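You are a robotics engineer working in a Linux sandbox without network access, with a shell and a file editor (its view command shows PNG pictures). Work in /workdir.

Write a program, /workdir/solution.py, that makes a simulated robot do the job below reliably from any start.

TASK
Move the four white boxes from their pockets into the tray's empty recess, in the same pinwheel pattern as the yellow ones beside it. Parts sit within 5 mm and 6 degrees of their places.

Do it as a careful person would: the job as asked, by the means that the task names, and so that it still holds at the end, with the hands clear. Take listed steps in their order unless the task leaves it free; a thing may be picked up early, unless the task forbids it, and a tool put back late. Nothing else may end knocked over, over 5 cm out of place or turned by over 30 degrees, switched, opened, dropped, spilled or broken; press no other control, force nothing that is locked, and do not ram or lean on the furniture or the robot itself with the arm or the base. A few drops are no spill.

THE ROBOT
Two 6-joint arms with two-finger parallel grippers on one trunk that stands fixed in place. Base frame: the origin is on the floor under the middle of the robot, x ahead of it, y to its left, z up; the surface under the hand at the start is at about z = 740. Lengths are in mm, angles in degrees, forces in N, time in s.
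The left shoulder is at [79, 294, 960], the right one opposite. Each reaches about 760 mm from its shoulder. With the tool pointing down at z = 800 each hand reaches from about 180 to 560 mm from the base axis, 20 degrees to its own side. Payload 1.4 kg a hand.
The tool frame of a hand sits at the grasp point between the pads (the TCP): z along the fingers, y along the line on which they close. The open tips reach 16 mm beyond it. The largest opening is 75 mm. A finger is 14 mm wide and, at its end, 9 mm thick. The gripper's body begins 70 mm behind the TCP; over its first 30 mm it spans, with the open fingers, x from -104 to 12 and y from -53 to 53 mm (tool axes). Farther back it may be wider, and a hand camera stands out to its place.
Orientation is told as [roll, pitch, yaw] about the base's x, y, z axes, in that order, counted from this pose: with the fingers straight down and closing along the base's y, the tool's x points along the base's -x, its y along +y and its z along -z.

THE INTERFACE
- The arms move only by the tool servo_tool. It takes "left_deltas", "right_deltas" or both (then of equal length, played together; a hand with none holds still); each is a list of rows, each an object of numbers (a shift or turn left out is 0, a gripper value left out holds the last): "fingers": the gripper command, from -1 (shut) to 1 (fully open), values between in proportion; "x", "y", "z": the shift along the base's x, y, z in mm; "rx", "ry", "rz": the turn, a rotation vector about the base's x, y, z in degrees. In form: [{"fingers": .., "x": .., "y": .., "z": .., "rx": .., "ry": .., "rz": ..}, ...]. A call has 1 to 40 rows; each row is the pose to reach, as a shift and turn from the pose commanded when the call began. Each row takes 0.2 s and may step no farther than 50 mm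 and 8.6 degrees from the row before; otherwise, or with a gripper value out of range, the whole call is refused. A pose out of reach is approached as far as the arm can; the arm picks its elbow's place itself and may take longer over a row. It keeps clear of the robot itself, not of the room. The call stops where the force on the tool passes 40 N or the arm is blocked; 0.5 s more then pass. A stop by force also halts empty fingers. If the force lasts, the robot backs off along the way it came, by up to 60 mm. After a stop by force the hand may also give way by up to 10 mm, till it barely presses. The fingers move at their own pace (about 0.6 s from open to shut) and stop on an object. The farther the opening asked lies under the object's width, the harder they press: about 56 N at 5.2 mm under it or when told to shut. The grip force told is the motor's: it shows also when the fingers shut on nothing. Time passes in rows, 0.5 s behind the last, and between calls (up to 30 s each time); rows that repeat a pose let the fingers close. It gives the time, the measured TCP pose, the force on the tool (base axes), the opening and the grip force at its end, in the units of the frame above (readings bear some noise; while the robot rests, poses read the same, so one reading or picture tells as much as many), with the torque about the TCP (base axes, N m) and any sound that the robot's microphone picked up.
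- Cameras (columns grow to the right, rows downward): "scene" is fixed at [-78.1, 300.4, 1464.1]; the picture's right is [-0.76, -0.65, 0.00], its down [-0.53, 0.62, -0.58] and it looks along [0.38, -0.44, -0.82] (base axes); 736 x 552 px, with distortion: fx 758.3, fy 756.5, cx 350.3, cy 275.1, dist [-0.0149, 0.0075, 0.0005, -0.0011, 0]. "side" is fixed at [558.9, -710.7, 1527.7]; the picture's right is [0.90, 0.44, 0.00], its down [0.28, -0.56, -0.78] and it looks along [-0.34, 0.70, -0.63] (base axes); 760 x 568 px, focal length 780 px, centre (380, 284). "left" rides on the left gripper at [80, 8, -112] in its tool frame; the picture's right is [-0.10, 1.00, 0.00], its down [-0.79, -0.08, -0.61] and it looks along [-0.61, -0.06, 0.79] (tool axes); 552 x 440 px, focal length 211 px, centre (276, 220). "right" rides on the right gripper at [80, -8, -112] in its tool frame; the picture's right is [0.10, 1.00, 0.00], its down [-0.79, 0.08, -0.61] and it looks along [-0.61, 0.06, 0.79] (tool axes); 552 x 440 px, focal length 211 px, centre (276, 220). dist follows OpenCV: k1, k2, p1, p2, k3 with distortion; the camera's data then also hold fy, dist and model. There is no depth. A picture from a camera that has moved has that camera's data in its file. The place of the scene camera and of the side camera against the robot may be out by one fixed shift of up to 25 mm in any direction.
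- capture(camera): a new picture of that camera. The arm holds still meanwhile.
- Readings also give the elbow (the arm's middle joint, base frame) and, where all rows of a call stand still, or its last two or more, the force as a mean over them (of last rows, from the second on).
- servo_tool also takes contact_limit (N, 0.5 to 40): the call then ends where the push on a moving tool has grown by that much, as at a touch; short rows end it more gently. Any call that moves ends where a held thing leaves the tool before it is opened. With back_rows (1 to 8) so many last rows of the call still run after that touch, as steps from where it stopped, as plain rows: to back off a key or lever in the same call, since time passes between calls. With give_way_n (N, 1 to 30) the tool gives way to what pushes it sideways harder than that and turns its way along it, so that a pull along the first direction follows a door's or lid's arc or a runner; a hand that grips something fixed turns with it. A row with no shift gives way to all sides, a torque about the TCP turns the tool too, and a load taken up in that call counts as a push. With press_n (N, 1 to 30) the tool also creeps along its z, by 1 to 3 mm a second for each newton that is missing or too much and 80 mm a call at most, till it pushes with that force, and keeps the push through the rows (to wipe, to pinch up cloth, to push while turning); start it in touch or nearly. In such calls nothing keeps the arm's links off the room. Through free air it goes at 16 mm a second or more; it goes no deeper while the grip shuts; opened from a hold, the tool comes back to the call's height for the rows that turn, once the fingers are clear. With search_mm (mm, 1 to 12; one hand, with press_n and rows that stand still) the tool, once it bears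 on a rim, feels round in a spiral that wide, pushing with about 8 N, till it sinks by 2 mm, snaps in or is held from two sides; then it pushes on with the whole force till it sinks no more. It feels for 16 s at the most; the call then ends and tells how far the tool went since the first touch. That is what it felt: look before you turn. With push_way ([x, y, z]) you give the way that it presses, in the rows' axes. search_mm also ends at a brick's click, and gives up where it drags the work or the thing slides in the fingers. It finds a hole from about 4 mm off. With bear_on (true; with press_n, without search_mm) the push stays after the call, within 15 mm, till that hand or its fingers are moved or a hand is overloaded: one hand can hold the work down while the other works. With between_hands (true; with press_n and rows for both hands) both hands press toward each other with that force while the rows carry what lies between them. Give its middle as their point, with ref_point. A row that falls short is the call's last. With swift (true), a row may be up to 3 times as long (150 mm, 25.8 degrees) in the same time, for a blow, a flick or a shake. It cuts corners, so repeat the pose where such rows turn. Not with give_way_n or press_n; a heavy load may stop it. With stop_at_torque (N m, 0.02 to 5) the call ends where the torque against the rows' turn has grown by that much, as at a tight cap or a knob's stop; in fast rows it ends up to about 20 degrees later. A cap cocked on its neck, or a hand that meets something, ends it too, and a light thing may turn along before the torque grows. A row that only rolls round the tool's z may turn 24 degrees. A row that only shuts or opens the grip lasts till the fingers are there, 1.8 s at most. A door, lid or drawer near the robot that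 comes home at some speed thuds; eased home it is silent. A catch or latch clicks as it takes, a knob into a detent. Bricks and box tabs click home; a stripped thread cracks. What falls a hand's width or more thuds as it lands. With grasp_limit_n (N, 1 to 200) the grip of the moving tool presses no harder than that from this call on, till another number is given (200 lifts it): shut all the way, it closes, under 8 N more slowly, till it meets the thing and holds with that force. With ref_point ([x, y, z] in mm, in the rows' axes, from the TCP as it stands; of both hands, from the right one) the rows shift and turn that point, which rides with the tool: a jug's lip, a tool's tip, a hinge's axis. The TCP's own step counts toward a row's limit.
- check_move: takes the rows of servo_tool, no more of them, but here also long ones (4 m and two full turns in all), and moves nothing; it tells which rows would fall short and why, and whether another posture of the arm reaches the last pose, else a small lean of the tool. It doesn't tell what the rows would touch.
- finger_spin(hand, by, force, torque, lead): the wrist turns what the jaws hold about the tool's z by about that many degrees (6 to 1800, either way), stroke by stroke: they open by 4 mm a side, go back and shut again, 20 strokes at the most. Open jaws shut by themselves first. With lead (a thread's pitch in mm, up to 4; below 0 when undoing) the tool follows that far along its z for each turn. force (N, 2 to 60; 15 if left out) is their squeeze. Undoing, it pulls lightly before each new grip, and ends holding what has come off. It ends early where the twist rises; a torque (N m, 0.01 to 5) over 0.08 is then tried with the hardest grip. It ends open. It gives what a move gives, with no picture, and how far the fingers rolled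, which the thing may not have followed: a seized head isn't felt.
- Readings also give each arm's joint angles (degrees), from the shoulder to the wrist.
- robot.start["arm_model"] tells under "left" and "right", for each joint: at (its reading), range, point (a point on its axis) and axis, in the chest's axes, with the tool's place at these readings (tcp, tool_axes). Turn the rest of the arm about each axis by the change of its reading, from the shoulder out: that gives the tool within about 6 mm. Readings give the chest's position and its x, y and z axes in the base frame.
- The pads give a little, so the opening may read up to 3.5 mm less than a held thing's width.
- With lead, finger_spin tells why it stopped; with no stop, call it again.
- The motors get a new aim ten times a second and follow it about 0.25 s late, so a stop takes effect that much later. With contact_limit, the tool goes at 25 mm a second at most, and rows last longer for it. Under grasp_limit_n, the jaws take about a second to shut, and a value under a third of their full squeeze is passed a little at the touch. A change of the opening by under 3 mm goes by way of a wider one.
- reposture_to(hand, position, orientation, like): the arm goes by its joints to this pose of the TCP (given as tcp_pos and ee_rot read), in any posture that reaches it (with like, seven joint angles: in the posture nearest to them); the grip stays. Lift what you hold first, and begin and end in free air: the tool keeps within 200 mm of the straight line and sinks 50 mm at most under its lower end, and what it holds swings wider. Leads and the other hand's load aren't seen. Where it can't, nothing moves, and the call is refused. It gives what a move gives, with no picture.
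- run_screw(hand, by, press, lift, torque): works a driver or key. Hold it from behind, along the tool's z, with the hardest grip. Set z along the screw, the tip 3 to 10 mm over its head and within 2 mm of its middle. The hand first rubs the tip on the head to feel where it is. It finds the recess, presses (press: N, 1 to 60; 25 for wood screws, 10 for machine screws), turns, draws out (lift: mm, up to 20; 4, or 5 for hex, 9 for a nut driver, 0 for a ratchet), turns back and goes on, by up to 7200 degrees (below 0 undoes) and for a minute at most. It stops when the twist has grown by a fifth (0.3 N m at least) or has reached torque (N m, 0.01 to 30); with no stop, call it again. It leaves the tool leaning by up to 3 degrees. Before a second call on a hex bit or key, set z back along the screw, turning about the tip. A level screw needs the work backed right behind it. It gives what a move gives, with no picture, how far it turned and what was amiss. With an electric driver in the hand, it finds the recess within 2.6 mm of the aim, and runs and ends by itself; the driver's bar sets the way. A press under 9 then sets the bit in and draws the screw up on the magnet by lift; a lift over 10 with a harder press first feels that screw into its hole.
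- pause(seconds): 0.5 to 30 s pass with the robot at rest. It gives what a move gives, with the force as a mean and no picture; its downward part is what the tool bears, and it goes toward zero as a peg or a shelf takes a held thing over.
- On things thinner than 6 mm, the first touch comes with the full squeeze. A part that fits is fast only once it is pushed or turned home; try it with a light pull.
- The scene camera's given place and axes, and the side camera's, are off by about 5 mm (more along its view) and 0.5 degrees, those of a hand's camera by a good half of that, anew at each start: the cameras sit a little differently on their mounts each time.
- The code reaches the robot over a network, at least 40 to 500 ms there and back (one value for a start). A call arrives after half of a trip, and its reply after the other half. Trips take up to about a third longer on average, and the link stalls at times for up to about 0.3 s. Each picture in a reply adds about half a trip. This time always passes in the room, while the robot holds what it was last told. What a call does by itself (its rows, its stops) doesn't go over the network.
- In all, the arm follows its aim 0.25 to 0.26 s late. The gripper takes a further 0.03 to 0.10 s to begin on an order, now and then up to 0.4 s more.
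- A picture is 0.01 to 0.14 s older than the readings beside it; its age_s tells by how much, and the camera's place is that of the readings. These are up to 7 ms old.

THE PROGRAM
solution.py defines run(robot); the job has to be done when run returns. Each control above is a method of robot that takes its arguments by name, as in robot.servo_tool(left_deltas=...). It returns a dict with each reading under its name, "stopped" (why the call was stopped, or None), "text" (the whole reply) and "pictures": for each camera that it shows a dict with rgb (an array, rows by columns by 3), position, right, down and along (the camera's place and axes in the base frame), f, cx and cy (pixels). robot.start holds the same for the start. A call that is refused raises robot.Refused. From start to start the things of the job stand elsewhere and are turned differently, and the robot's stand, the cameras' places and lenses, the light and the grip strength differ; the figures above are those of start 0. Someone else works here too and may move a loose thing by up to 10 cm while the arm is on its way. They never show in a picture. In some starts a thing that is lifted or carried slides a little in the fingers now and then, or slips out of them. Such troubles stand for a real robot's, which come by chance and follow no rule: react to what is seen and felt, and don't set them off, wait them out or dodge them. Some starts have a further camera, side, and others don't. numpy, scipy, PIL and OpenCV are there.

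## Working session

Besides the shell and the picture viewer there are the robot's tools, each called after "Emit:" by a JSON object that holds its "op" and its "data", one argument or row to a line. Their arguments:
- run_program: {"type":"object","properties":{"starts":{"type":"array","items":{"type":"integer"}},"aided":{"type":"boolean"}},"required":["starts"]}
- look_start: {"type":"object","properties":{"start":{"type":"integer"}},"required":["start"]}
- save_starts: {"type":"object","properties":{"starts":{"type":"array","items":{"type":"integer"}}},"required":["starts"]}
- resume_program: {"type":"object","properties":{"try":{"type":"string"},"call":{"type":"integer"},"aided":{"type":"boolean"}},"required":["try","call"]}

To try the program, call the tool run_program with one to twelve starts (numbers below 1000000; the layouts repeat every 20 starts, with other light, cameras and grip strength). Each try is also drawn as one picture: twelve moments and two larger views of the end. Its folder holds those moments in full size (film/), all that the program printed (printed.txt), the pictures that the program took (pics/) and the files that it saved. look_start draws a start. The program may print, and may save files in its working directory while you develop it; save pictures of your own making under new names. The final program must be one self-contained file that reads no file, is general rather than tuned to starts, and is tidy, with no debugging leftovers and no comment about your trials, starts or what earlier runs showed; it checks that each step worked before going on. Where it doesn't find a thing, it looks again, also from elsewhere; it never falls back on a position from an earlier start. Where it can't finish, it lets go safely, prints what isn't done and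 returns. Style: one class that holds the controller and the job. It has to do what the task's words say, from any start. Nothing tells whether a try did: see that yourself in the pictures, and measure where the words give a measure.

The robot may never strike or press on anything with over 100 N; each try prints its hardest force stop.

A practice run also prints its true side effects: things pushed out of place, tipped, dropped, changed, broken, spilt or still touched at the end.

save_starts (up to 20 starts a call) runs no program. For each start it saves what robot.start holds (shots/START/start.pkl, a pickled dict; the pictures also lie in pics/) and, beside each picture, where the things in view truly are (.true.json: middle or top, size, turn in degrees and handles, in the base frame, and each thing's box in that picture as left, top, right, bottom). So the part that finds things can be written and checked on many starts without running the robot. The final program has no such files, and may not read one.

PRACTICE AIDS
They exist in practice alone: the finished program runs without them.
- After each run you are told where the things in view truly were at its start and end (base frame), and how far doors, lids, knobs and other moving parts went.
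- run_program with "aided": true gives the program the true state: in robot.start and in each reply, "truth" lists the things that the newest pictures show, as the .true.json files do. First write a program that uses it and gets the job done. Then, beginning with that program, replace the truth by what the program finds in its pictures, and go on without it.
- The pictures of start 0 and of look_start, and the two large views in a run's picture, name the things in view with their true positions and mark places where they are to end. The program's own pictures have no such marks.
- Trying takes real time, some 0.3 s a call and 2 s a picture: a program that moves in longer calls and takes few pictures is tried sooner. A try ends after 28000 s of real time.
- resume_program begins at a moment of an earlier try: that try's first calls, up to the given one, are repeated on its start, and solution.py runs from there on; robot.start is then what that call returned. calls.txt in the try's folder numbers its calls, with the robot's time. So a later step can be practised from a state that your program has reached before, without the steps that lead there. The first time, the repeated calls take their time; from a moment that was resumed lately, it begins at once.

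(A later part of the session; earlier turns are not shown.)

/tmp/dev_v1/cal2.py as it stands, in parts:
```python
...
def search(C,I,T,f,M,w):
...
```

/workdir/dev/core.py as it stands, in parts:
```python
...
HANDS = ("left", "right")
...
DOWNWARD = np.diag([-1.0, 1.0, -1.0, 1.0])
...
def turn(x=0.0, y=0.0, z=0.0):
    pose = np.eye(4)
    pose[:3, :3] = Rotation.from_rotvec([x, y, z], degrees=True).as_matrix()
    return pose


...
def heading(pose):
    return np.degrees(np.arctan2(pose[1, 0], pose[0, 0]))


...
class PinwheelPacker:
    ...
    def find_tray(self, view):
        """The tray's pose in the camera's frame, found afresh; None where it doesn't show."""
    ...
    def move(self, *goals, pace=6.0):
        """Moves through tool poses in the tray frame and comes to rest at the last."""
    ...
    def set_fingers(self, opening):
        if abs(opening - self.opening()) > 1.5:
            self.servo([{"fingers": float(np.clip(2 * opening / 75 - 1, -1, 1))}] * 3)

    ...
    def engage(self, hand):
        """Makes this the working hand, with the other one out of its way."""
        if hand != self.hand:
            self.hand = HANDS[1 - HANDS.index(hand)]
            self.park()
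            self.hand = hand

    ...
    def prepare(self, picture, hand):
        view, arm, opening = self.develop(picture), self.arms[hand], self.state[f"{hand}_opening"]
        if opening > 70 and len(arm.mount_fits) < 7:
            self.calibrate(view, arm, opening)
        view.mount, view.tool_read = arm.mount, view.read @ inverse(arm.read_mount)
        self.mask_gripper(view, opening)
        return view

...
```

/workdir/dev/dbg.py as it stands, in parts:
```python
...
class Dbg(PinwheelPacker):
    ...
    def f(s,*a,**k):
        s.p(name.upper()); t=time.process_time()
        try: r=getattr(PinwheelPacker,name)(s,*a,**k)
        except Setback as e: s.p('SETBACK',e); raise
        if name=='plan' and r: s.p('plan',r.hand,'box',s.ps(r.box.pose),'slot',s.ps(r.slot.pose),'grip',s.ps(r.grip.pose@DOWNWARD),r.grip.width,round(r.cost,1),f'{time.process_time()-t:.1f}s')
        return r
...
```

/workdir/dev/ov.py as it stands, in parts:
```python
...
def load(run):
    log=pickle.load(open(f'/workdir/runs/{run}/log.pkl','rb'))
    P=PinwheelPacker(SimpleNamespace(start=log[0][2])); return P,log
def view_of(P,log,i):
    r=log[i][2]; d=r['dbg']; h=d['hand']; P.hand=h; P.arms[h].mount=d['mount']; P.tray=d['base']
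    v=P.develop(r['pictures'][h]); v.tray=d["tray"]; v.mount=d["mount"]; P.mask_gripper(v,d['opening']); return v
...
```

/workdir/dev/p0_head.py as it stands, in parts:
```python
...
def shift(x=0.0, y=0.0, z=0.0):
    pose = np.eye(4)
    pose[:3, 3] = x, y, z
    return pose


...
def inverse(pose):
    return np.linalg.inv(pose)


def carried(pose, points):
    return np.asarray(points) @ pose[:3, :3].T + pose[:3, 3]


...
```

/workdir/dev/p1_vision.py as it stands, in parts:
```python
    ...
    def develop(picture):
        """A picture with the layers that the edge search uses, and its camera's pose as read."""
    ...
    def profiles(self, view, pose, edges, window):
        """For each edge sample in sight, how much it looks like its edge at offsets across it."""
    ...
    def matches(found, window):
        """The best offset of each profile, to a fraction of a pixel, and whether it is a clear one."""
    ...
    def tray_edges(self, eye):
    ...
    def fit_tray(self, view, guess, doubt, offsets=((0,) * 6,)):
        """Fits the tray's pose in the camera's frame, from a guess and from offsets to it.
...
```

View /tmp/ov.png

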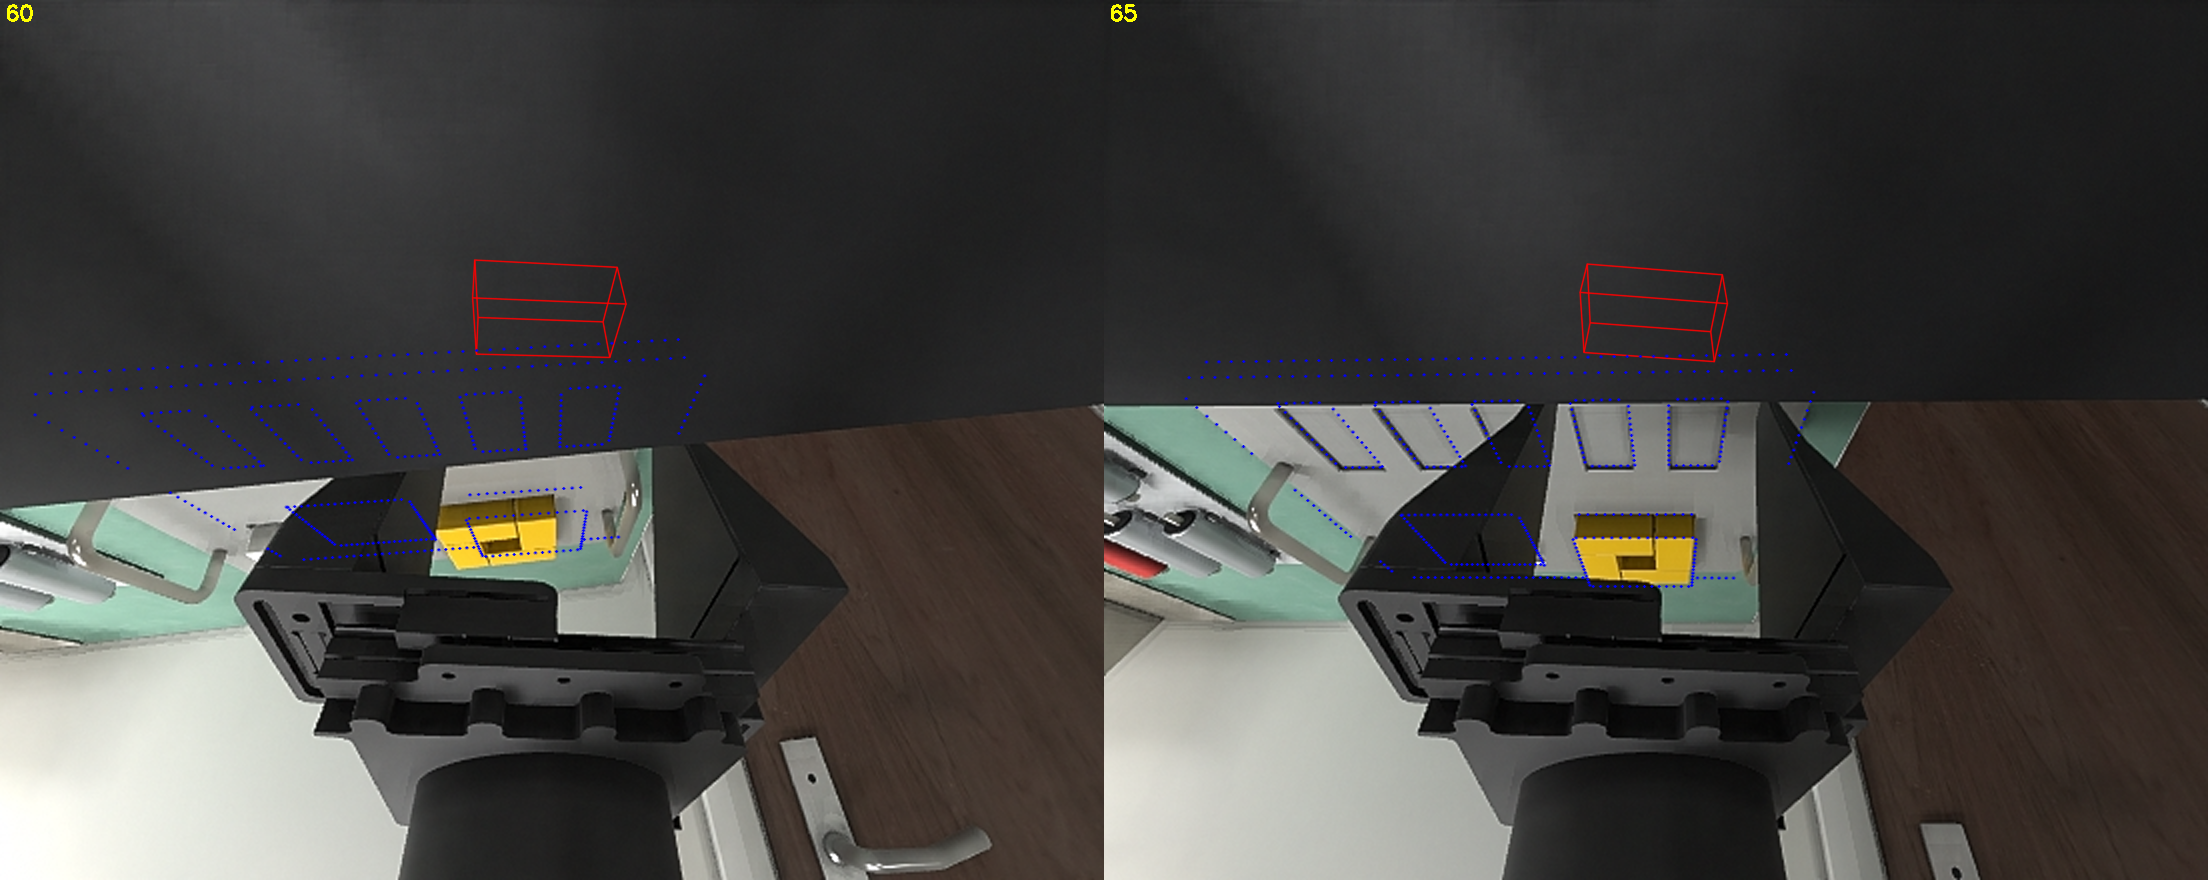

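```bash
cd /workdir/dev; python3 - <<'E'
from ov import *
P,log=load('005_start9')
ims=[]
for i in (3,63):
    r=log[i][2]; ims.append(r['pictures']['right']['rgb'][...,::-1])
s=log[0][2]['pictures']['side']['rgb'][...,::-1]; sc=log[0][2]['pictures']['scene']['rgb'][...,::-1]
cv2.imwrite('/tmp/ov.png',np.vstack([np.hstack(ims),np.hstack([cv2.resize(s,(552,413)),cv2.resize(sc,(552,413))])]))
E
```

```text
(no output)
```

View /tmp/ov.png

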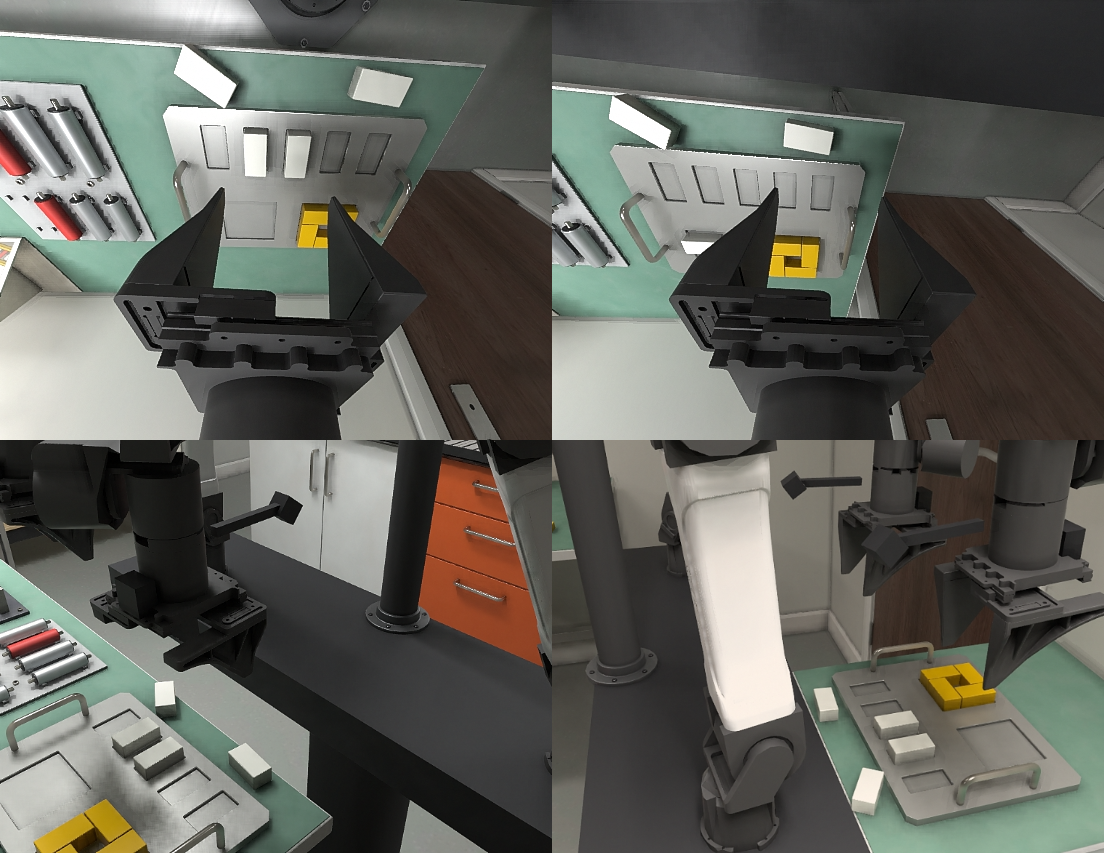

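```bash
cd /workdir/dev; python3 - <<'E'
from ov import *
P,log=load('005_start9')
t0=[t for t in log[0][2]['truth'] if t['name']=='pallet tray'][0]['centre']; TR=shift(t0[0],t0[1],740)
rows=[]
def add(cam,f,c,pts):
    for u in pts:
        d=cam[:3,:3]@np.r_[(np.array(u)-c)/f,1]; n=np.array([d[2],-d[0]]); n/=np.linalg.norm(n); rows.append(np.r_[n,n@cam[[0,2],3]]); print(cam[:3,3],rows[-1])
v=view_of(P,log,63); add(TR@inverse(v.tray),v.focal,v.centre,[(0,57),(551,123)])
v=view_of(P,log,65); add(TR@inverse(v.tray),v.focal,v.centre,[(20,202),(500,199.5)])
p=log[0][2]['pictures']['side']; v=P.develop(p); k=760/552; add(v.read,v.focal,v.centre,[((812-552)*k,(690-440)*k),((868-552)*k,(850-440)*k)])
p=log[0][2]['pictures']['scene']; v=P.develop(p); k=736/552; add(v.read,v.focal,v.centre,[(270*k,(668-440)*k),(550*k,(806-440)*k)])
rows=np.array(rows); x=np.linalg.lstsq(rows[:,:2],rows[:,2],rcond=None)[0]; print(x,rows[:,:2]@x-rows[:,2])
print(log[0][2]['arm_model']['left']['point'][:2],log[0][2]['chest position'])
import glob
print([pickle.load(open(f'/workdir/shots/{s}/start.pkl','rb'))['chest position'] for s in range(0,20,3)])
E
```

```text
[ 149.04   -0.83 1016.27] [  -1.     -0.1  -246.19]
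[ 149.04   -0.83 1016.27] [  -0.99   -0.11 -258.44]
[126.59  -2.15 907.14] [  -0.72   -0.69 -718.77]
[126.59  -2.15 907.14] [  -0.71   -0.7  -724.82]
[ 551.5  372.2 1272.8] [ -0.76   0.65 400.23]
[ 551.5  372.2 1272.8] [ -0.87   0.5  151.31]
[  21.3 -664.8 1274. ] [  -0.92   -0.39 -517.82]
[  21.3 -664.8 1274. ] [  -0.75   -0.67 -864.99]
[217.67 854.6 ] [-52.75 -50.69 -29.45 -28.37 -14.93  82.87 -16.72 133.13]
[[60.0, 300.0, -40.9], [73.0, 284.8, 0.0]] [0.1, -0.2, 960.0]
[[0.1, 0.1, 959.8], [0.1, 0.1, 960.0], [-0.1, -0.1, 960.0], [0.1, -0.2, 960.0], [0.0, 0.1, 959.7], [0.1, 0.1, 960.1], [-0.1, -0.0, 959.9]]
```

```bash
cd /workdir/dev; python3 - <<'E'
from ov import *
P,log=load('005_start9')
t0=[t for t in log[0][2]['truth'] if t['name']=='pallet tray'][0]['centre']; TR=shift(t0[0],t0[1],740)
rows=[]
def add(cam,f,c,pts):
    for u in pts:
        d=cam[:3,:3]@np.r_[(np.array(u)-c)/f,1]; n=np.array([d[2],-d[0]]); n/=np.linalg.norm(n); rows.append(np.r_[n,n@cam[[0,2],3]])
v=view_of(P,log,63); add(TR@inverse(v.tray),v.focal,v.centre,[(0,57),(551,123)])
v=view_of(P,log,65); add(TR@inverse(v.tray),v.focal,v.centre,[(20,202),(500,199.5)])
p=log[0][2]['pictures']['scene']; v=P.develop(p); k=736/552; add(v.read,v.focal,v.centre,[((812-552)*k,(720-440)*k),((868-552)*k,(850-440)*k)])
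p=log[0][2]['pictures']['side']; v=P.develop(p); k=760/552; add(v.read,v.focal,v.centre,[(270*k,(658-440)*k),(550*k,(806-440)*k)])
rows=np.array(rows); x=np.linalg.lstsq(rows[:,:2],rows[:,2],rcond=None)[0]; print(x,rows[:,:2]@x-rows[:,2])
E
```

```text
[156.52 876.68] [ 5.99  7.71 -0.55 -0.1  -5.88 -5.59  6.47 -9.89]
```

```bash
cd /workdir/dev; cat core.py > ../solution.py; cat >> ../solution.py <<'E'

def run(robot):
    P=PinwheelPacker(robot); P.tray=np.eye(4); P.hand='right'; f=open('trace.txt','w')
    P.move(shift(300,-100,900)@DOWNWARD,pace=25)
    first=True
    for op in (75,45):
      P.set_fingers(op)
      for yaw in (0,45,90,-45,-90,120):
        for lean in (-20,0,20):
            poses=[shift(x,-60,765)@turn(z=yaw)@turn(y=-lean)@DOWNWARD for x in range(330,170,-5)]
            r=robot.check_move(right_deltas=P.rows(P.tool(),poses))
            if first: print({k:v for k,v in r.items() if k!='pictures'},file=f); first=False
            print(op,yaw,lean,repr(r['text'])[:420],file=f)
E
cat > t9.py <<'E'
import pickle,glob,json
from core import *
np.set_printoptions(precision=1,suppress=True,linewidth=200)
for s in range(20):
    st=pickle.load(open(f'/workdir/shots/{s}/start.pkl','rb'))
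    tr=np.array([t for f in glob.glob(f'/workdir/shots/{s}/pics/*.true.json') for t in json.load(open(f))['things'] if t['name']=='pallet tray'][0]['centre'])
    P=PinwheelPacker(SimpleNamespace(start=st)); out=[]
    for h in HANDS+('scene',):
        if h=='scene': v=P.develop(st['pictures'][h]); v.mount=np.eye(4); v.tool_read=v.read
        else: v=P.prepare(st['pictures'][h],h)
        T=P.find_tray(v)
        if T is None: out.append('      -        '); continue
        tool=inverse(v.mount@T); a=v.tool_read@v.mount@T
        yaw=heading(a); b=v.tool_read[:2,3]-(turn(z=yaw)@tool)[:2,3]
        out.append(f'{np.r_[a[:2,3]-tr[:2],b-tr[:2],yaw]}')
    print(s,*out)
E
python3 t9.py
```

```text
0 [ 1.1 -1.3 -1.5 -4.  -2.2] [10.6  7.1  5.5  4.8 -0.2] [11.6 -4.3 19.2  1.9 -0.2]
1 [ 5.5 -3.9  2.8 -3.8  1.3] [ 6.5 16.1 -2.3  9.9  1. ]       -        
2 [-9.9 -6.1  1.  -2.6 -0.5] [ 3.3  9.8  6.5  1.9 -0.6] [-15.6  -0.4 -17.3   0.9   0.5]
3 [3.5 0.1 5.9 1.4 2.7] [10.9 -4.3 12.  -5.9 -3.1] [ -6.2 -11.   -4.5 -12.3  -0.1]
4 [ -0.5 -10.1   3.9  -6.1   1.7] [12.1 -4.1  6.4 -0.8 -2.6] [12.2  5.3 10.5  1.9  0.6]
5 [-11.3 -25.4  -8.3 -18.5  -2.1] [32.3  1.7 17.2 -3.9 -2.6] [  6.9  -6.9   9.4 -11.8   0.4]
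6 [-11.4  -7.3  -0.2  -1.1   1.2] [-15.5  15.4  -9.6  10.9   3.2] [12.6 -5.7 10.2 -9.  -0.1]
7 [-25.   11.8  -4.6  -1.8  -7. ] [-16.6  -5.8  -0.9  -1.5   0.8] [-0.4 -7.2 -4.1 -8.6  0.2]
8 [-4.4 11.2  8.8  8.8  1.7] [-11.6   6.4  -6.3   5.    4.1] [ 8.8 10.6  9.5 14.4  0.8]
9 [ 4.4 -3.4 -0.3 -8.  -3.5] [-16.1   0.1   5.9  -2.5  -0.7] [-8.7  3.  -8.9  0.1  0.2]
10 [ -0.7 -42.9 -12.4 -32.8  -3.2] [ 9.1 13.7 10.4  1.4 -2.1] [ 7.6 -4.5  6.5 -4.  -0.1]
11 [ 5.5 -0.8  5.7  0.3  2.6] [-12.5  34.1 -19.9  26.8   6.1] [ 1.  14.6 -0.7 14.2 -0.3]
12 [ -2.  -10.3  -4.1  -9.6  -1.7]       -         [-5.9  2.2 -6.4  2.   0.2]
13 [-5.4  1.2  3.   1.4  1.4] [ 5.5  0.5  1.8  1.2 -0.8] [ 3.5 -8.5 -3.3 -9.1  0.2]
14 [ 1.2 -7.   1.2 -6.9 -0.9] [14.3  8.8  7.2  4.6 -2. ] [ -1.2  -9.7   0.9 -12.7   0.3]
15 [12.2  5.7  8.9  0.1  1.9] [-10.5  -6.8   3.4  -3.4   1.3] [-9.6 -9.7 -2.8 -1.8  0.2]
16 [ 7.6 -5.8  7.4  3.6  2.8] [11.9 11.1  4.6  4.6 -0.8] [-6.   8.7 -8.   6.3 -0. ]
17 [ -0.5 -30.   -0.5 -11.8  -1.6] [ 0.5 14.  -1.   9.6  2.1] [-13.1 -15.2 -14.4 -15.8   0.4]
18 [ 5.1 -2.4  2.1 -4.3  1. ]       -         [-3.3 10.1 -7.2  9.8 -0.3]
19 [ 4.1 25.9  8.5 14.6  2.6] [ 3.5 19.5  6.4  3.1 -0.2]       -        
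```

Emit:
{"op": "run_program", "data": {
  "starts": [9],
  "aided": true
}}

```text
start 9: the program ran to its end; ended at 11 s after 38 calls; force stops 0; side effects: none; picture: runs/006_start9/film.png
truly, at the start (base frame, mm): pallet box middle [227.0, -9.0, 751.0], turned -6.0 degrees; pallet box middle [305.0, -90.0, 758.0], turned -90.0 degrees; pallet box middle [305.0, -142.0, 758.0], turned -90.0 degrees; pallet box middle [227.0, -191.0, 751.0], turned 147.0 degrees; pallet box middle [403.0, -40.0, 758.0], turned -180.0 degrees; pallet box middle [418.0, 3.0, 758.0], turned 90.0 degrees; steel roller middle [305.0, -358.0, 757.0], turned -90.0 degrees; pallet tray middle [377.0, -90.0, 767.0], turned -90.0 degrees; pallet box middle [446.0, -55.0, 758.0], turned -90.0 degrees; steel roller middle [305.0, -406.0, 757.0], turned -90.0 degrees; pallet box middle [461.0, -12.0, 758.0], turned 0.0 degrees; steel roller middle [429.0, -358.0, 757.0], turned -90.0 degrees; brake roller middle [305.0, -454.0, 757.0], turned -90.0 degrees; steel roller middle [429.0, -406.0, 757.0], turned -90.0 degrees; steel roller middle [305.0, -502.0, 757.0], turned -90.0 degrees; brake roller middle [429.0, -454.0, 757.0], turned -90.0 degrees
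truly, at the end (base frame, mm): pallet box middle [227.0, -9.0, 751.0], turned -6.0 degrees; pallet box middle [305.0, -90.0, 758.0], turned -90.0 degrees; pallet box middle [305.0, -142.0, 758.0], turned -90.0 degrees; pallet box middle [227.0, -191.0, 751.0], turned 147.0 degrees; pallet tray middle [377.0, -90.0, 767.0], turned -90.0 degrees; pallet box middle [403.0, -40.0, 758.0], turned -180.0 degrees; pallet box middle [446.0, -55.0, 758.0], turned -90.0 degrees; pallet box middle [418.0, 3.0, 758.0], turned 90.0 degrees; pallet box middle [461.0, -12.0, 758.0], turned 0.0 degrees; steel roller middle [305.0, -358.0, 757.0], turned -90.0 degrees; steel roller middle [429.0, -358.0, 757.0], turned -90.0 degrees; steel roller middle [305.0, -406.0, 757.0], turned -90.0 degrees; steel roller middle [429.0, -406.0, 757.0], turned -90.0 degrees; brake roller middle [305.0, -454.0, 757.0], turned -90.0 degrees; brake roller middle [429.0, -454.0, 757.0], turned -90.0 degrees; steel roller middle [305.0, -502.0, 757.0], turned -90.0 degrees
```

```bash
cd /workdir/runs/006_start9; head -1 trace.txt | cut -c1-1500; tail -n +2 trace.txt | cut -c1-230 | head -19
```

```text
{'stopped': None, 'text': 'right hand would fall short: row 1, 2, 3, 4, 5, 6, 7, 8, 9, 10, 11, 12, 13, 14, 15, 16, 17, 18, 19, 20, 21, 22, 23, 24, 25, 26, 27, 28, 29, 30, 31, 32 (row 1: the arm would meet the other arm; short by 174.0 mm and 19.0 degrees; no clear posture reaches the last pose from here; it does with the tool turned by [20.0, 21.0, -7.0] degrees about the base axes)', 'right hand would fall short': 'row 1, 2, 3, 4, 5, 6, 7, 8, 9, 10, 11, 12, 13, 14, 15, 16, 17, 18, 19, 20, 21, 22, 23, 24, 25, 26, 27, 28, 29, 30, 31, 32 (row 1: the arm would meet the other arm; short by 174.0 mm and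 19.0 degrees; no clear posture reaches the last pose from here; it does with the tool turned by [20.0, 21.0, -7.0] degrees about the base axes)', 'truth': [{'name': 'pallet box', 'centre': [227.0, -9.0, 751.0], 'size': [28.0, 56.0, 22.0], 'yaw': -6.0, 'tilt': 0, 'foot_top_z': [740.0, 762.0]}, {'name': 'pallet box', 'centre': [305.0, -90.0, 758.0], 'size': [28.0, 56.0, 22.0], 'yaw': -90.0, 'tilt': 0, 'foot_top_z': [747.0, 769.0]}, {'name': 'pallet box', 'centre': [305.0, -142.0, 758.0], 'size': [28.0, 56.0, 22.0], 'yaw': -90.0, 'tilt': 0, 'foot_top_z': [747.0, 769.0]}, {'name': 'pallet box', 'centre': [227.0, -191.0, 751.0], 'size': [28.0, 56.0, 22.0], 'yaw': 147.0, 'tilt': 0, 'foot_top_z': [740.0, 762.0]}, {'name': 'pallet tray', 'centre': [377.0, -90.0, 767.0], 'size': [320.0, 240.0, 54.0], 'yaw': -90.0, 'tilt': 0, 'foot_top_z': [740.0, 794.0], 'handles': [[377.0, 59.0, 788.0], [3
75 0 -20 'right hand would fall short: row 1, 2, 3, 4, 5, 6, 7, 8, 9, 10, 11, 12, 13, 14, 15, 16, 17, 18, 19, 20, 21, 22, 23, 24, 25, 26, 27, 28, 29, 30, 31, 32 (row 1: the arm would meet the other arm; short by 174.0 mm and 19.0 
75 0 0 'right hand would fall short: row 1, 2, 3, 4, 5, 6, 7, 8, 9, 10, 11, 12, 13, 14, 15, 16, 17, 18, 19, 20, 21, 22, 23, 24, 25, 26, 27, 28, 29, 30, 31, 32 (row 1: the arm would meet the other arm; short by 183.0 mm and 1.0 deg
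75 0 20 'right hand would fall short: row 1, 2, 3, 4, 5, 6, 7, 8, 9, 10, 11, 12, 13, 14, 15, 16, 17, 18, 19, 20, 21, 22, 23, 24, 25, 26, 27, 28, 29, 30, 31, 32 (row 1: the arm would meet the other arm; short by 183.0 mm and 20.0 d
75 45 -20 'right hand would fall short: row 1, 2, 3, 4, 5, 6, 7, 8, 9, 10, 11, 12, 13, 14, 15, 16, 17, 18, 19, 20, 21, 22, 23, 24, 25, 26, 27, 28, 29, 30, 31, 32 (row 1: the arm would meet the other arm; short by 183.0 mm and 49.0
75 45 0 'right hand would fall short: row 1, 2, 3, 4, 5, 6, 7, 8, 9, 10, 11, 12, 13, 14, 15, 16, 17, 18, 19, 20, 21, 22, 23, 24, 25, 26, 27, 28, 29, 30, 31, 32 (row 1: the arm would meet the other arm; short by 183.0 mm and 44.0 d
75 45 20 'right hand would fall short: row 1, 2, 3, 4, 5, 6, 7, 8, 9, 10, 11, 12, 13, 14, 15, 16, 17, 18, 19, 20, 21, 22, 23, 24, 25, 26, 27, 28, 29, 30, 31, 32 (row 1: the arm would meet the other arm; short by 183.0 mm and 49.0 
75 90 -20 'right hand would fall short: row 1, 2, 3, 4, 5, 6, 7, 8, 9, 10, 11, 12, 13, 14, 15, 16, 17, 18, 19, 20, 21, 22, 23, 24, 25, 26, 27, 28, 29, 30, 31, 32 (row 1: the arm would meet the other arm; short by 184.0 mm and 91.0
75 90 0 'right hand would fall short: row 1, 2, 3, 4, 5, 6, 7, 8, 9, 10, 11, 12, 13, 14, 15, 16, 17, 18, 19, 20, 21, 22, 23, 24, 25, 26, 27, 28, 29, 30, 31, 32 (row 1: the arm would meet the other arm; short by 184.0 mm and 90.0 d
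75 90 20 'right hand would fall short: row 1, 2, 3, 4, 5, 6, 7, 8, 9, 10, 11, 12, 13, 14, 15, 16, 17, 18, 19, 20, 21, 22, 23, 24, 25, 26, 27, 28, 29, 30, 31, 32 (row 1: the arm would meet the other arm; short by 184.0 mm and 91.0 
75 -45 -20 'right hand would fall short: row 1, 2, 3, 4, 5, 6, 7, 8, 9, 10, 11, 12, 13, 14, 15, 16, 17, 18, 19, 20, 21, 22, 23, 24, 25, 26, 27, 28, 29, 30, 31, 32 (row 1: the arm would meet the other arm; short by 165.0 mm and 44.
75 -45 0 'right hand would fall short: row 1, 2, 3, 4, 5, 6, 7, 8, 9, 10, 11, 12, 13, 14, 15, 16, 17, 18, 19, 20, 21, 22, 23, 24, 25, 26, 27, 28, 29, 30, 31, 32 (row 1: the arm would meet the other arm; short by 164.0 mm and 41.0 
75 -45 20 'right hand would fall short: row 1, 2, 3, 4, 5, 6, 7, 8, 9, 10, 11, 12, 13, 14, 15, 16, 17, 18, 19, 20, 21, 22, 23, 24, 25, 26, 27, 28, 29, 30, 31, 32 (row 1: the arm would meet the other arm; short by 183.0 mm and 49.0
75 -90 -20 'right hand would fall short: row 2, 3, 4, 5, 6, 7, 8, 9, 10, 11, 12, 13, 14, 15, 16, 17, 18, 19, 20, 21, 22, 23, 24, 25, 26, 27, 28, 29, 30, 31, 32 (row 2: joint 6 at its end (1 is at the shoulder); short by 6.0 mm and
75 -90 0 'right hand would fall short: row 1, 2, 3, 4, 5, 6, 7, 8, 9, 10, 11, 12, 13, 14, 15, 16, 17, 18, 19, 20, 21, 22, 23, 24, 25, 26, 27, 28, 29, 30, 31, 32 (row 1: the arm would meet the other arm; short by 60.0 mm and 30.0 d
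75 -90 20 'right hand would fall short: row 1, 2, 3, 4, 5, 6, 7, 8, 9, 10, 11, 12, 13, 14, 15, 16, 17, 18, 19, 20, 21, 22, 23, 24, 25, 26, 27, 28, 29, 30, 31, 32 (row 1: the arm would meet the other arm; short by 182.0 mm and 91.0
75 120 -20 'right hand would fall short: row 1, 2, 3, 4, 5, 6, 7, 8, 9, 10, 11, 12, 13, 14, 15, 16, 17, 18, 19, 20, 21, 22, 23, 24, 25, 26, 27, 28, 29, 30, 31, 32 (row 1: the arm would meet the other arm; short by 184.0 mm and 121
75 120 0 'right hand would fall short: row 1, 2, 3, 4, 5, 6, 7, 8, 9, 10, 11, 12, 13, 14, 15, 16, 17, 18, 19, 20, 21, 22, 23, 24, 25, 26, 27, 28, 29, 30, 31, 32 (row 1: the arm would meet the other arm; short by 184.0 mm and 119.0
75 120 20 'right hand would fall short: row 1, 2, 3, 4, 5, 6, 7, 8, 9, 10, 11, 12, 13, 14, 15, 16, 17, 18, 19, 20, 21, 22, 23, 24, 25, 26, 27, 28, 29, 30, 31, 32 (row 1: the arm would meet the other arm; short by 183.0 mm and 120.
45 0 -20 'right hand would fall short: row 1, 2, 3, 4, 5, 6, 7, 8, 9, 10, 11, 12, 13, 14, 15, 16, 17, 18, 19, 20, 21, 22, 23, 24, 25, 26, 27, 28, 29, 30, 31, 32 (row 1: the arm would meet the other arm; short by 174.0 mm and 19.0 
```

```bash
cd /workdir/dev; cat core.py > ../solution.py; cat >> ../solution.py <<'E'

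def run(robot):
    import re
    P=PinwheelPacker(robot); P.tray=shift(z=740); f=open('trace.txt','w'); P.engage('right')
    P.move(shift(300,-60,160)@DOWNWARD,pace=25)
    for op,y in ((75,-60),(45,-60),(45,-190)):
      P.set_fingers(op)
      for yaw in (0,45,90,-45,-90,120):
        out=[]
        for lean in (-20,0,20):
            xs=list(range(330,150,-5))
            poses=[shift(x,y,25)@turn(z=yaw)@turn(y=-lean)@DOWNWARD for x in xs]
            r=robot.check_move(right_deltas=P.rows(P.tool(),poses)); m=re.search(r'\(row (\d+): ([^;]*)',r['text'])
            out.append(f'{xs[int(m[1])-1]} {m[2][:34]}' if m else r['text'][:60]+str([k for k in r]))
        print(op,y,yaw,' | '.join(out),file=f)
E
```

```text
(no output)
```

Emit:
{"op": "run_program", "data": {
  "starts": [9],
  "aided": true
}}

```text
start 9: the program ran to its end; ended at 20 s after 57 calls; force stops 0; side effects: none; picture: runs/007_start9/film.png
truly, at the start (base frame, mm): pallet box middle [227.0, -9.0, 751.0], turned -6.0 degrees; pallet box middle [305.0, -90.0, 758.0], turned -90.0 degrees; pallet box middle [305.0, -142.0, 758.0], turned -90.0 degrees; pallet box middle [227.0, -191.0, 751.0], turned 147.0 degrees; pallet box middle [403.0, -40.0, 758.0], turned -180.0 degrees; pallet box middle [418.0, 3.0, 758.0], turned 90.0 degrees; steel roller middle [305.0, -358.0, 757.0], turned -90.0 degrees; pallet tray middle [377.0, -90.0, 767.0], turned -90.0 degrees; pallet box middle [446.0, -55.0, 758.0], turned -90.0 degrees; steel roller middle [305.0, -406.0, 757.0], turned -90.0 degrees; pallet box middle [461.0, -12.0, 758.0], turned 0.0 degrees; steel roller middle [429.0, -358.0, 757.0], turned -90.0 degrees; brake roller middle [305.0, -454.0,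 757.0], turned -90.0 degrees; steel roller middle [429.0, -406.0, 757.0], turned -90.0 degrees; steel roller middle [305.0, -502.0, 757.0], turned -90.0 degrees; brake roller middle [429.0, -454.0, 757.0], turned -90.0 degrees
truly, at the end (base frame, mm): pallet box middle [227.0, -9.0, 751.0], turned -6.0 degrees; pallet box middle [305.0, -90.0, 758.0], turned -90.0 degrees; pallet box middle [305.0, -142.0, 758.0], turned -90.0 degrees; pallet box middle [227.0, -191.0, 751.0], turned 147.0 degrees; pallet tray middle [377.0, -90.0, 767.0], turned -90.0 degrees; pallet box middle [403.0, -40.0, 758.0], turned -180.0 degrees; pallet box middle [418.0, 3.0, 758.0], turned 90.0 degrees; pallet box middle [446.0, -55.0, 758.0], turned -90.0 degrees; pallet box middle [461.0, -12.0, 758.0], turned 0.0 degrees; steel roller middle [305.0, -358.0, 757.0], turned -90.0 degrees; steel roller middle [429.0, -358.0, 757.0], turned -90.0 degrees; steel roller middle [305.0, -406.0, 757.0], turned -90.0 degrees; steel roller middle [429.0, -406.0, 757.0], turned -90.0 degrees; brake roller middle [305.0, -454.0, 757.0], turned -90.0 degrees; brake roller middle [429.0, -454.0, 757.0], turned -90.0 degrees
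```

```bash
cd /workdir/runs/007_start9; cut -c1-230 trace.txt
```

```text
75 -60 0 155 the arm would meet the robot's bod | 170 the arm would meet the robot's bod | 295 the arm would meet the robot's bod
75 -60 45 195 the arm would meet the robot's bod | 205 the arm would meet the robot's bod | 255 the arm would meet the robot's bod
75 -60 90 220 the arm would meet the robot's bod | 220 the arm would meet the robot's bod | 220 the arm would meet the robot's bod
75 -60 -45 195 the arm would meet the robot's bod | 205 the arm would meet the robot's bod | 265 the arm would meet the robot's bod
75 -60 -90 325 joint 6 at its end (1 is at the sh | 330 joint 6 at its end (1 is at the sh | 330 joint 6 at its end (1 is at the sh
75 -60 120 265 the arm would meet the robot's bod | 260 the arm would meet the robot's bod | 245 the arm would meet the robot's bod
45 -60 0 155 the arm would meet the robot's bod | 170 the arm would meet the robot's bod | 295 the arm would meet the robot's bod
45 -60 45 185 the arm would meet the robot's bod | 195 the arm would meet the robot's bod | 255 the arm would meet the robot's bod
45 -60 90 210 the arm would meet the robot's bod | 210 the arm would meet the robot's bod | 205 the arm would meet the robot's bod
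45 -60 -45 185 the arm would meet the robot's bod | 195 the arm would meet the robot's bod | 265 the arm would meet the robot's bod
45 -60 -90 325 joint 6 at its end (1 is at the sh | 330 joint 6 at its end (1 is at the sh | 330 joint 6 at its end (1 is at the sh
45 -60 120 255 the arm would meet the robot's bod | 245 the arm would meet the robot's bod | 235 the arm would meet the robot's bod
45 -190 0 155 the arm would meet the robot's bod | 175 the arm would meet the robot's bod | 295 the arm would meet the robot's bod
45 -190 45 185 the arm would meet the robot's bod | 195 the arm would meet the robot's bod | 255 the arm would meet the robot's bod
45 -190 90 210 the arm would meet the robot's bod | 210 the arm would meet the robot's bod | 205 the arm would meet the robot's bod
45 -190 -45 185 the arm would meet the robot's bod | 195 the arm would meet the robot's bod | 265 the arm would meet the robot's bod
45 -190 -90 210 the arm would meet the robot's bod | 205 the arm would meet the robot's bod | 300 joint 6 at its end (1 is at the sh
45 -190 120 255 the arm would meet the robot's bod | 245 the arm would meet the robot's bod | 235 the arm would meet the robot's bod
```

```bash
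cd /workdir/dev; cat > t10.py <<'E'
from ov import *
from collections import defaultdict
R=defaultdict(list)
for run in sys.argv[1:]:
    P,log=load(run)
    for i,(n,kw,r) in enumerate(log):
        if 'dbg' not in r: continue
        v=view_of(P,log,i); P.boxes=[SimpleNamespace(pose=p,half=h) for p,h,_ in r['dbg']['boxes']]
        fit=P.fit_tray(v,v.tray,(2.9,2))
        if fit.share<0.55 or fit.count<90: continue
        T=fit.pose; f=P.profiles(v,T,P.tray_edges(inverse(T)[:3,3]),3); off,cl=P.matches(f,3)
        e=f.edges; depth=carried(T,e[:,:3])[:,2]
        for k in range(len(e)):
            p=e[k,:3]; where='outer' if max(abs(p[0])-119,abs(p[1])-159)>0 else 'pocket' if p[0]<-30 else 'recess' if p[1]<0 else 'yellow'
            side=f'{e[k,6]:+.0f}{e[k,7]:+.0f}'
            R[where,int(e[k,9]),round(p[2],1),side].append(off[k]*depth[k]/v.focal if cl[k] else np.nan)
for k in sorted(R):
    a=np.array(R[k]); g=a[~np.isnan(a)]
    if len(g)>60: print(k,len(a),f'clear {len(g)/len(a):.2f}',np.percentile(g,(15,50,85)))
E
python3 t10.py 005_start0 005_start6 005_start9 005_start3
```

```text
('outer', 1, np.float64(0.0), '-0-1') 434 clear 0.63 [-0.65 -0.22 -0.06]
('outer', 1, np.float64(0.0), '-1-0') 979 clear 0.84 [-1.44 -0.86 -0.18]
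('outer', 1, np.float64(12.0), '+0+1') 634 clear 0.98 [-1.49 -0.28  0.15]
('outer', 1, np.float64(12.0), '+1+0') 2747 clear 0.99 [-0.43 -0.09  0.07]
('outer', 1, np.float64(12.0), '-0-1') 895 clear 1.00 [-0.28 -0.04  0.19]
('outer', 1, np.float64(12.0), '-1-0') 1920 clear 1.00 [-0.27 -0.05  0.12]
('outer', 3, np.float64(12.0), '-0-1') 430 clear 1.00 [0.01 0.12 1.37]
('outer', 3, np.float64(12.0), '-1-0') 988 clear 1.00 [0.03 0.24 1.88]
('pocket', 2, np.float64(9.0), '+0+1') 1901 clear 0.95 [-0.79 -0.19  0.07]
('pocket', 2, np.float64(9.0), '+1+0') 990 clear 0.90 [-1.09 -0.18  0.06]
('pocket', 2, np.float64(9.0), '-0-1') 1205 clear 0.97 [-0.6  -0.02  0.23]
('pocket', 2, np.float64(9.0), '-1-0') 903 clear 1.00 [-0.19  0.22  0.46]
('pocket', 2, np.float64(11.4), '+0+1') 1000 clear 0.55 [-1.82 -0.76 -0.08]
('pocket', 2, np.float64(11.4), '+1+0') 458 clear 0.22 [-1.7  -1.16 -0.79]
('pocket', 2, np.float64(11.4), '-0-1') 1532 clear 0.63 [-1.91 -0.76 -0.02]
('pocket', 2, np.float64(11.4), '-1-0') 504 clear 0.48 [-1.98 -0.76  0.14]
('recess', 2, np.float64(9.0), '+0+1') 714 clear 0.98 [-0.56 -0.17  0.05]
('recess', 2, np.float64(9.0), '+1+0') 1270 clear 1.00 [-0.17  0.03  0.17]
('recess', 2, np.float64(9.0), '-0-1') 519 clear 1.00 [-0.31  0.05  0.27]
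('recess', 2, np.float64(9.0), '-1-0') 85 clear 0.99 [-0.3  -0.03  0.34]
('recess', 2, np.float64(11.4), '+0+1') 391 clear 0.31 [-1.78 -1.39  0.54]
('recess', 2, np.float64(11.4), '-0-1') 730 clear 0.79 [-1.22 -0.09  0.04]
('recess', 2, np.float64(11.4), '-1-0') 1471 clear 0.58 [-1.29 -0.15  0.02]
('yellow', 0, np.float64(11.0), '-0-1') 1106 clear 1.00 [-0.03  0.31  0.82]
('yellow', 0, np.float64(11.0), '-1-0') 928 clear 0.99 [-0.12  0.22  0.83]
('yellow', 0, np.float64(28.8), '+0+1') 625 clear 1.00 [-0.25  0.06  0.55]
('yellow', 0, np.float64(28.8), '+1+0') 970 clear 1.00 [-0.    0.28  0.91]
('yellow', 0, np.float64(28.8), '-0-1') 316 clear 1.00 [-0.36  0.03  0.24]
('yellow', 0, np.float64(28.8), '-1-0') 207 clear 1.00 [-0.71 -0.15  0.03]
('yellow', 3, np.float64(28.8), '-0-1') 1102 clear 1.00 [-0.8  -0.4  -0.04]
('yellow', 3, np.float64(28.8), '-1-0') 849 clear 1.00 [-0.7  -0.2   0.17]
```

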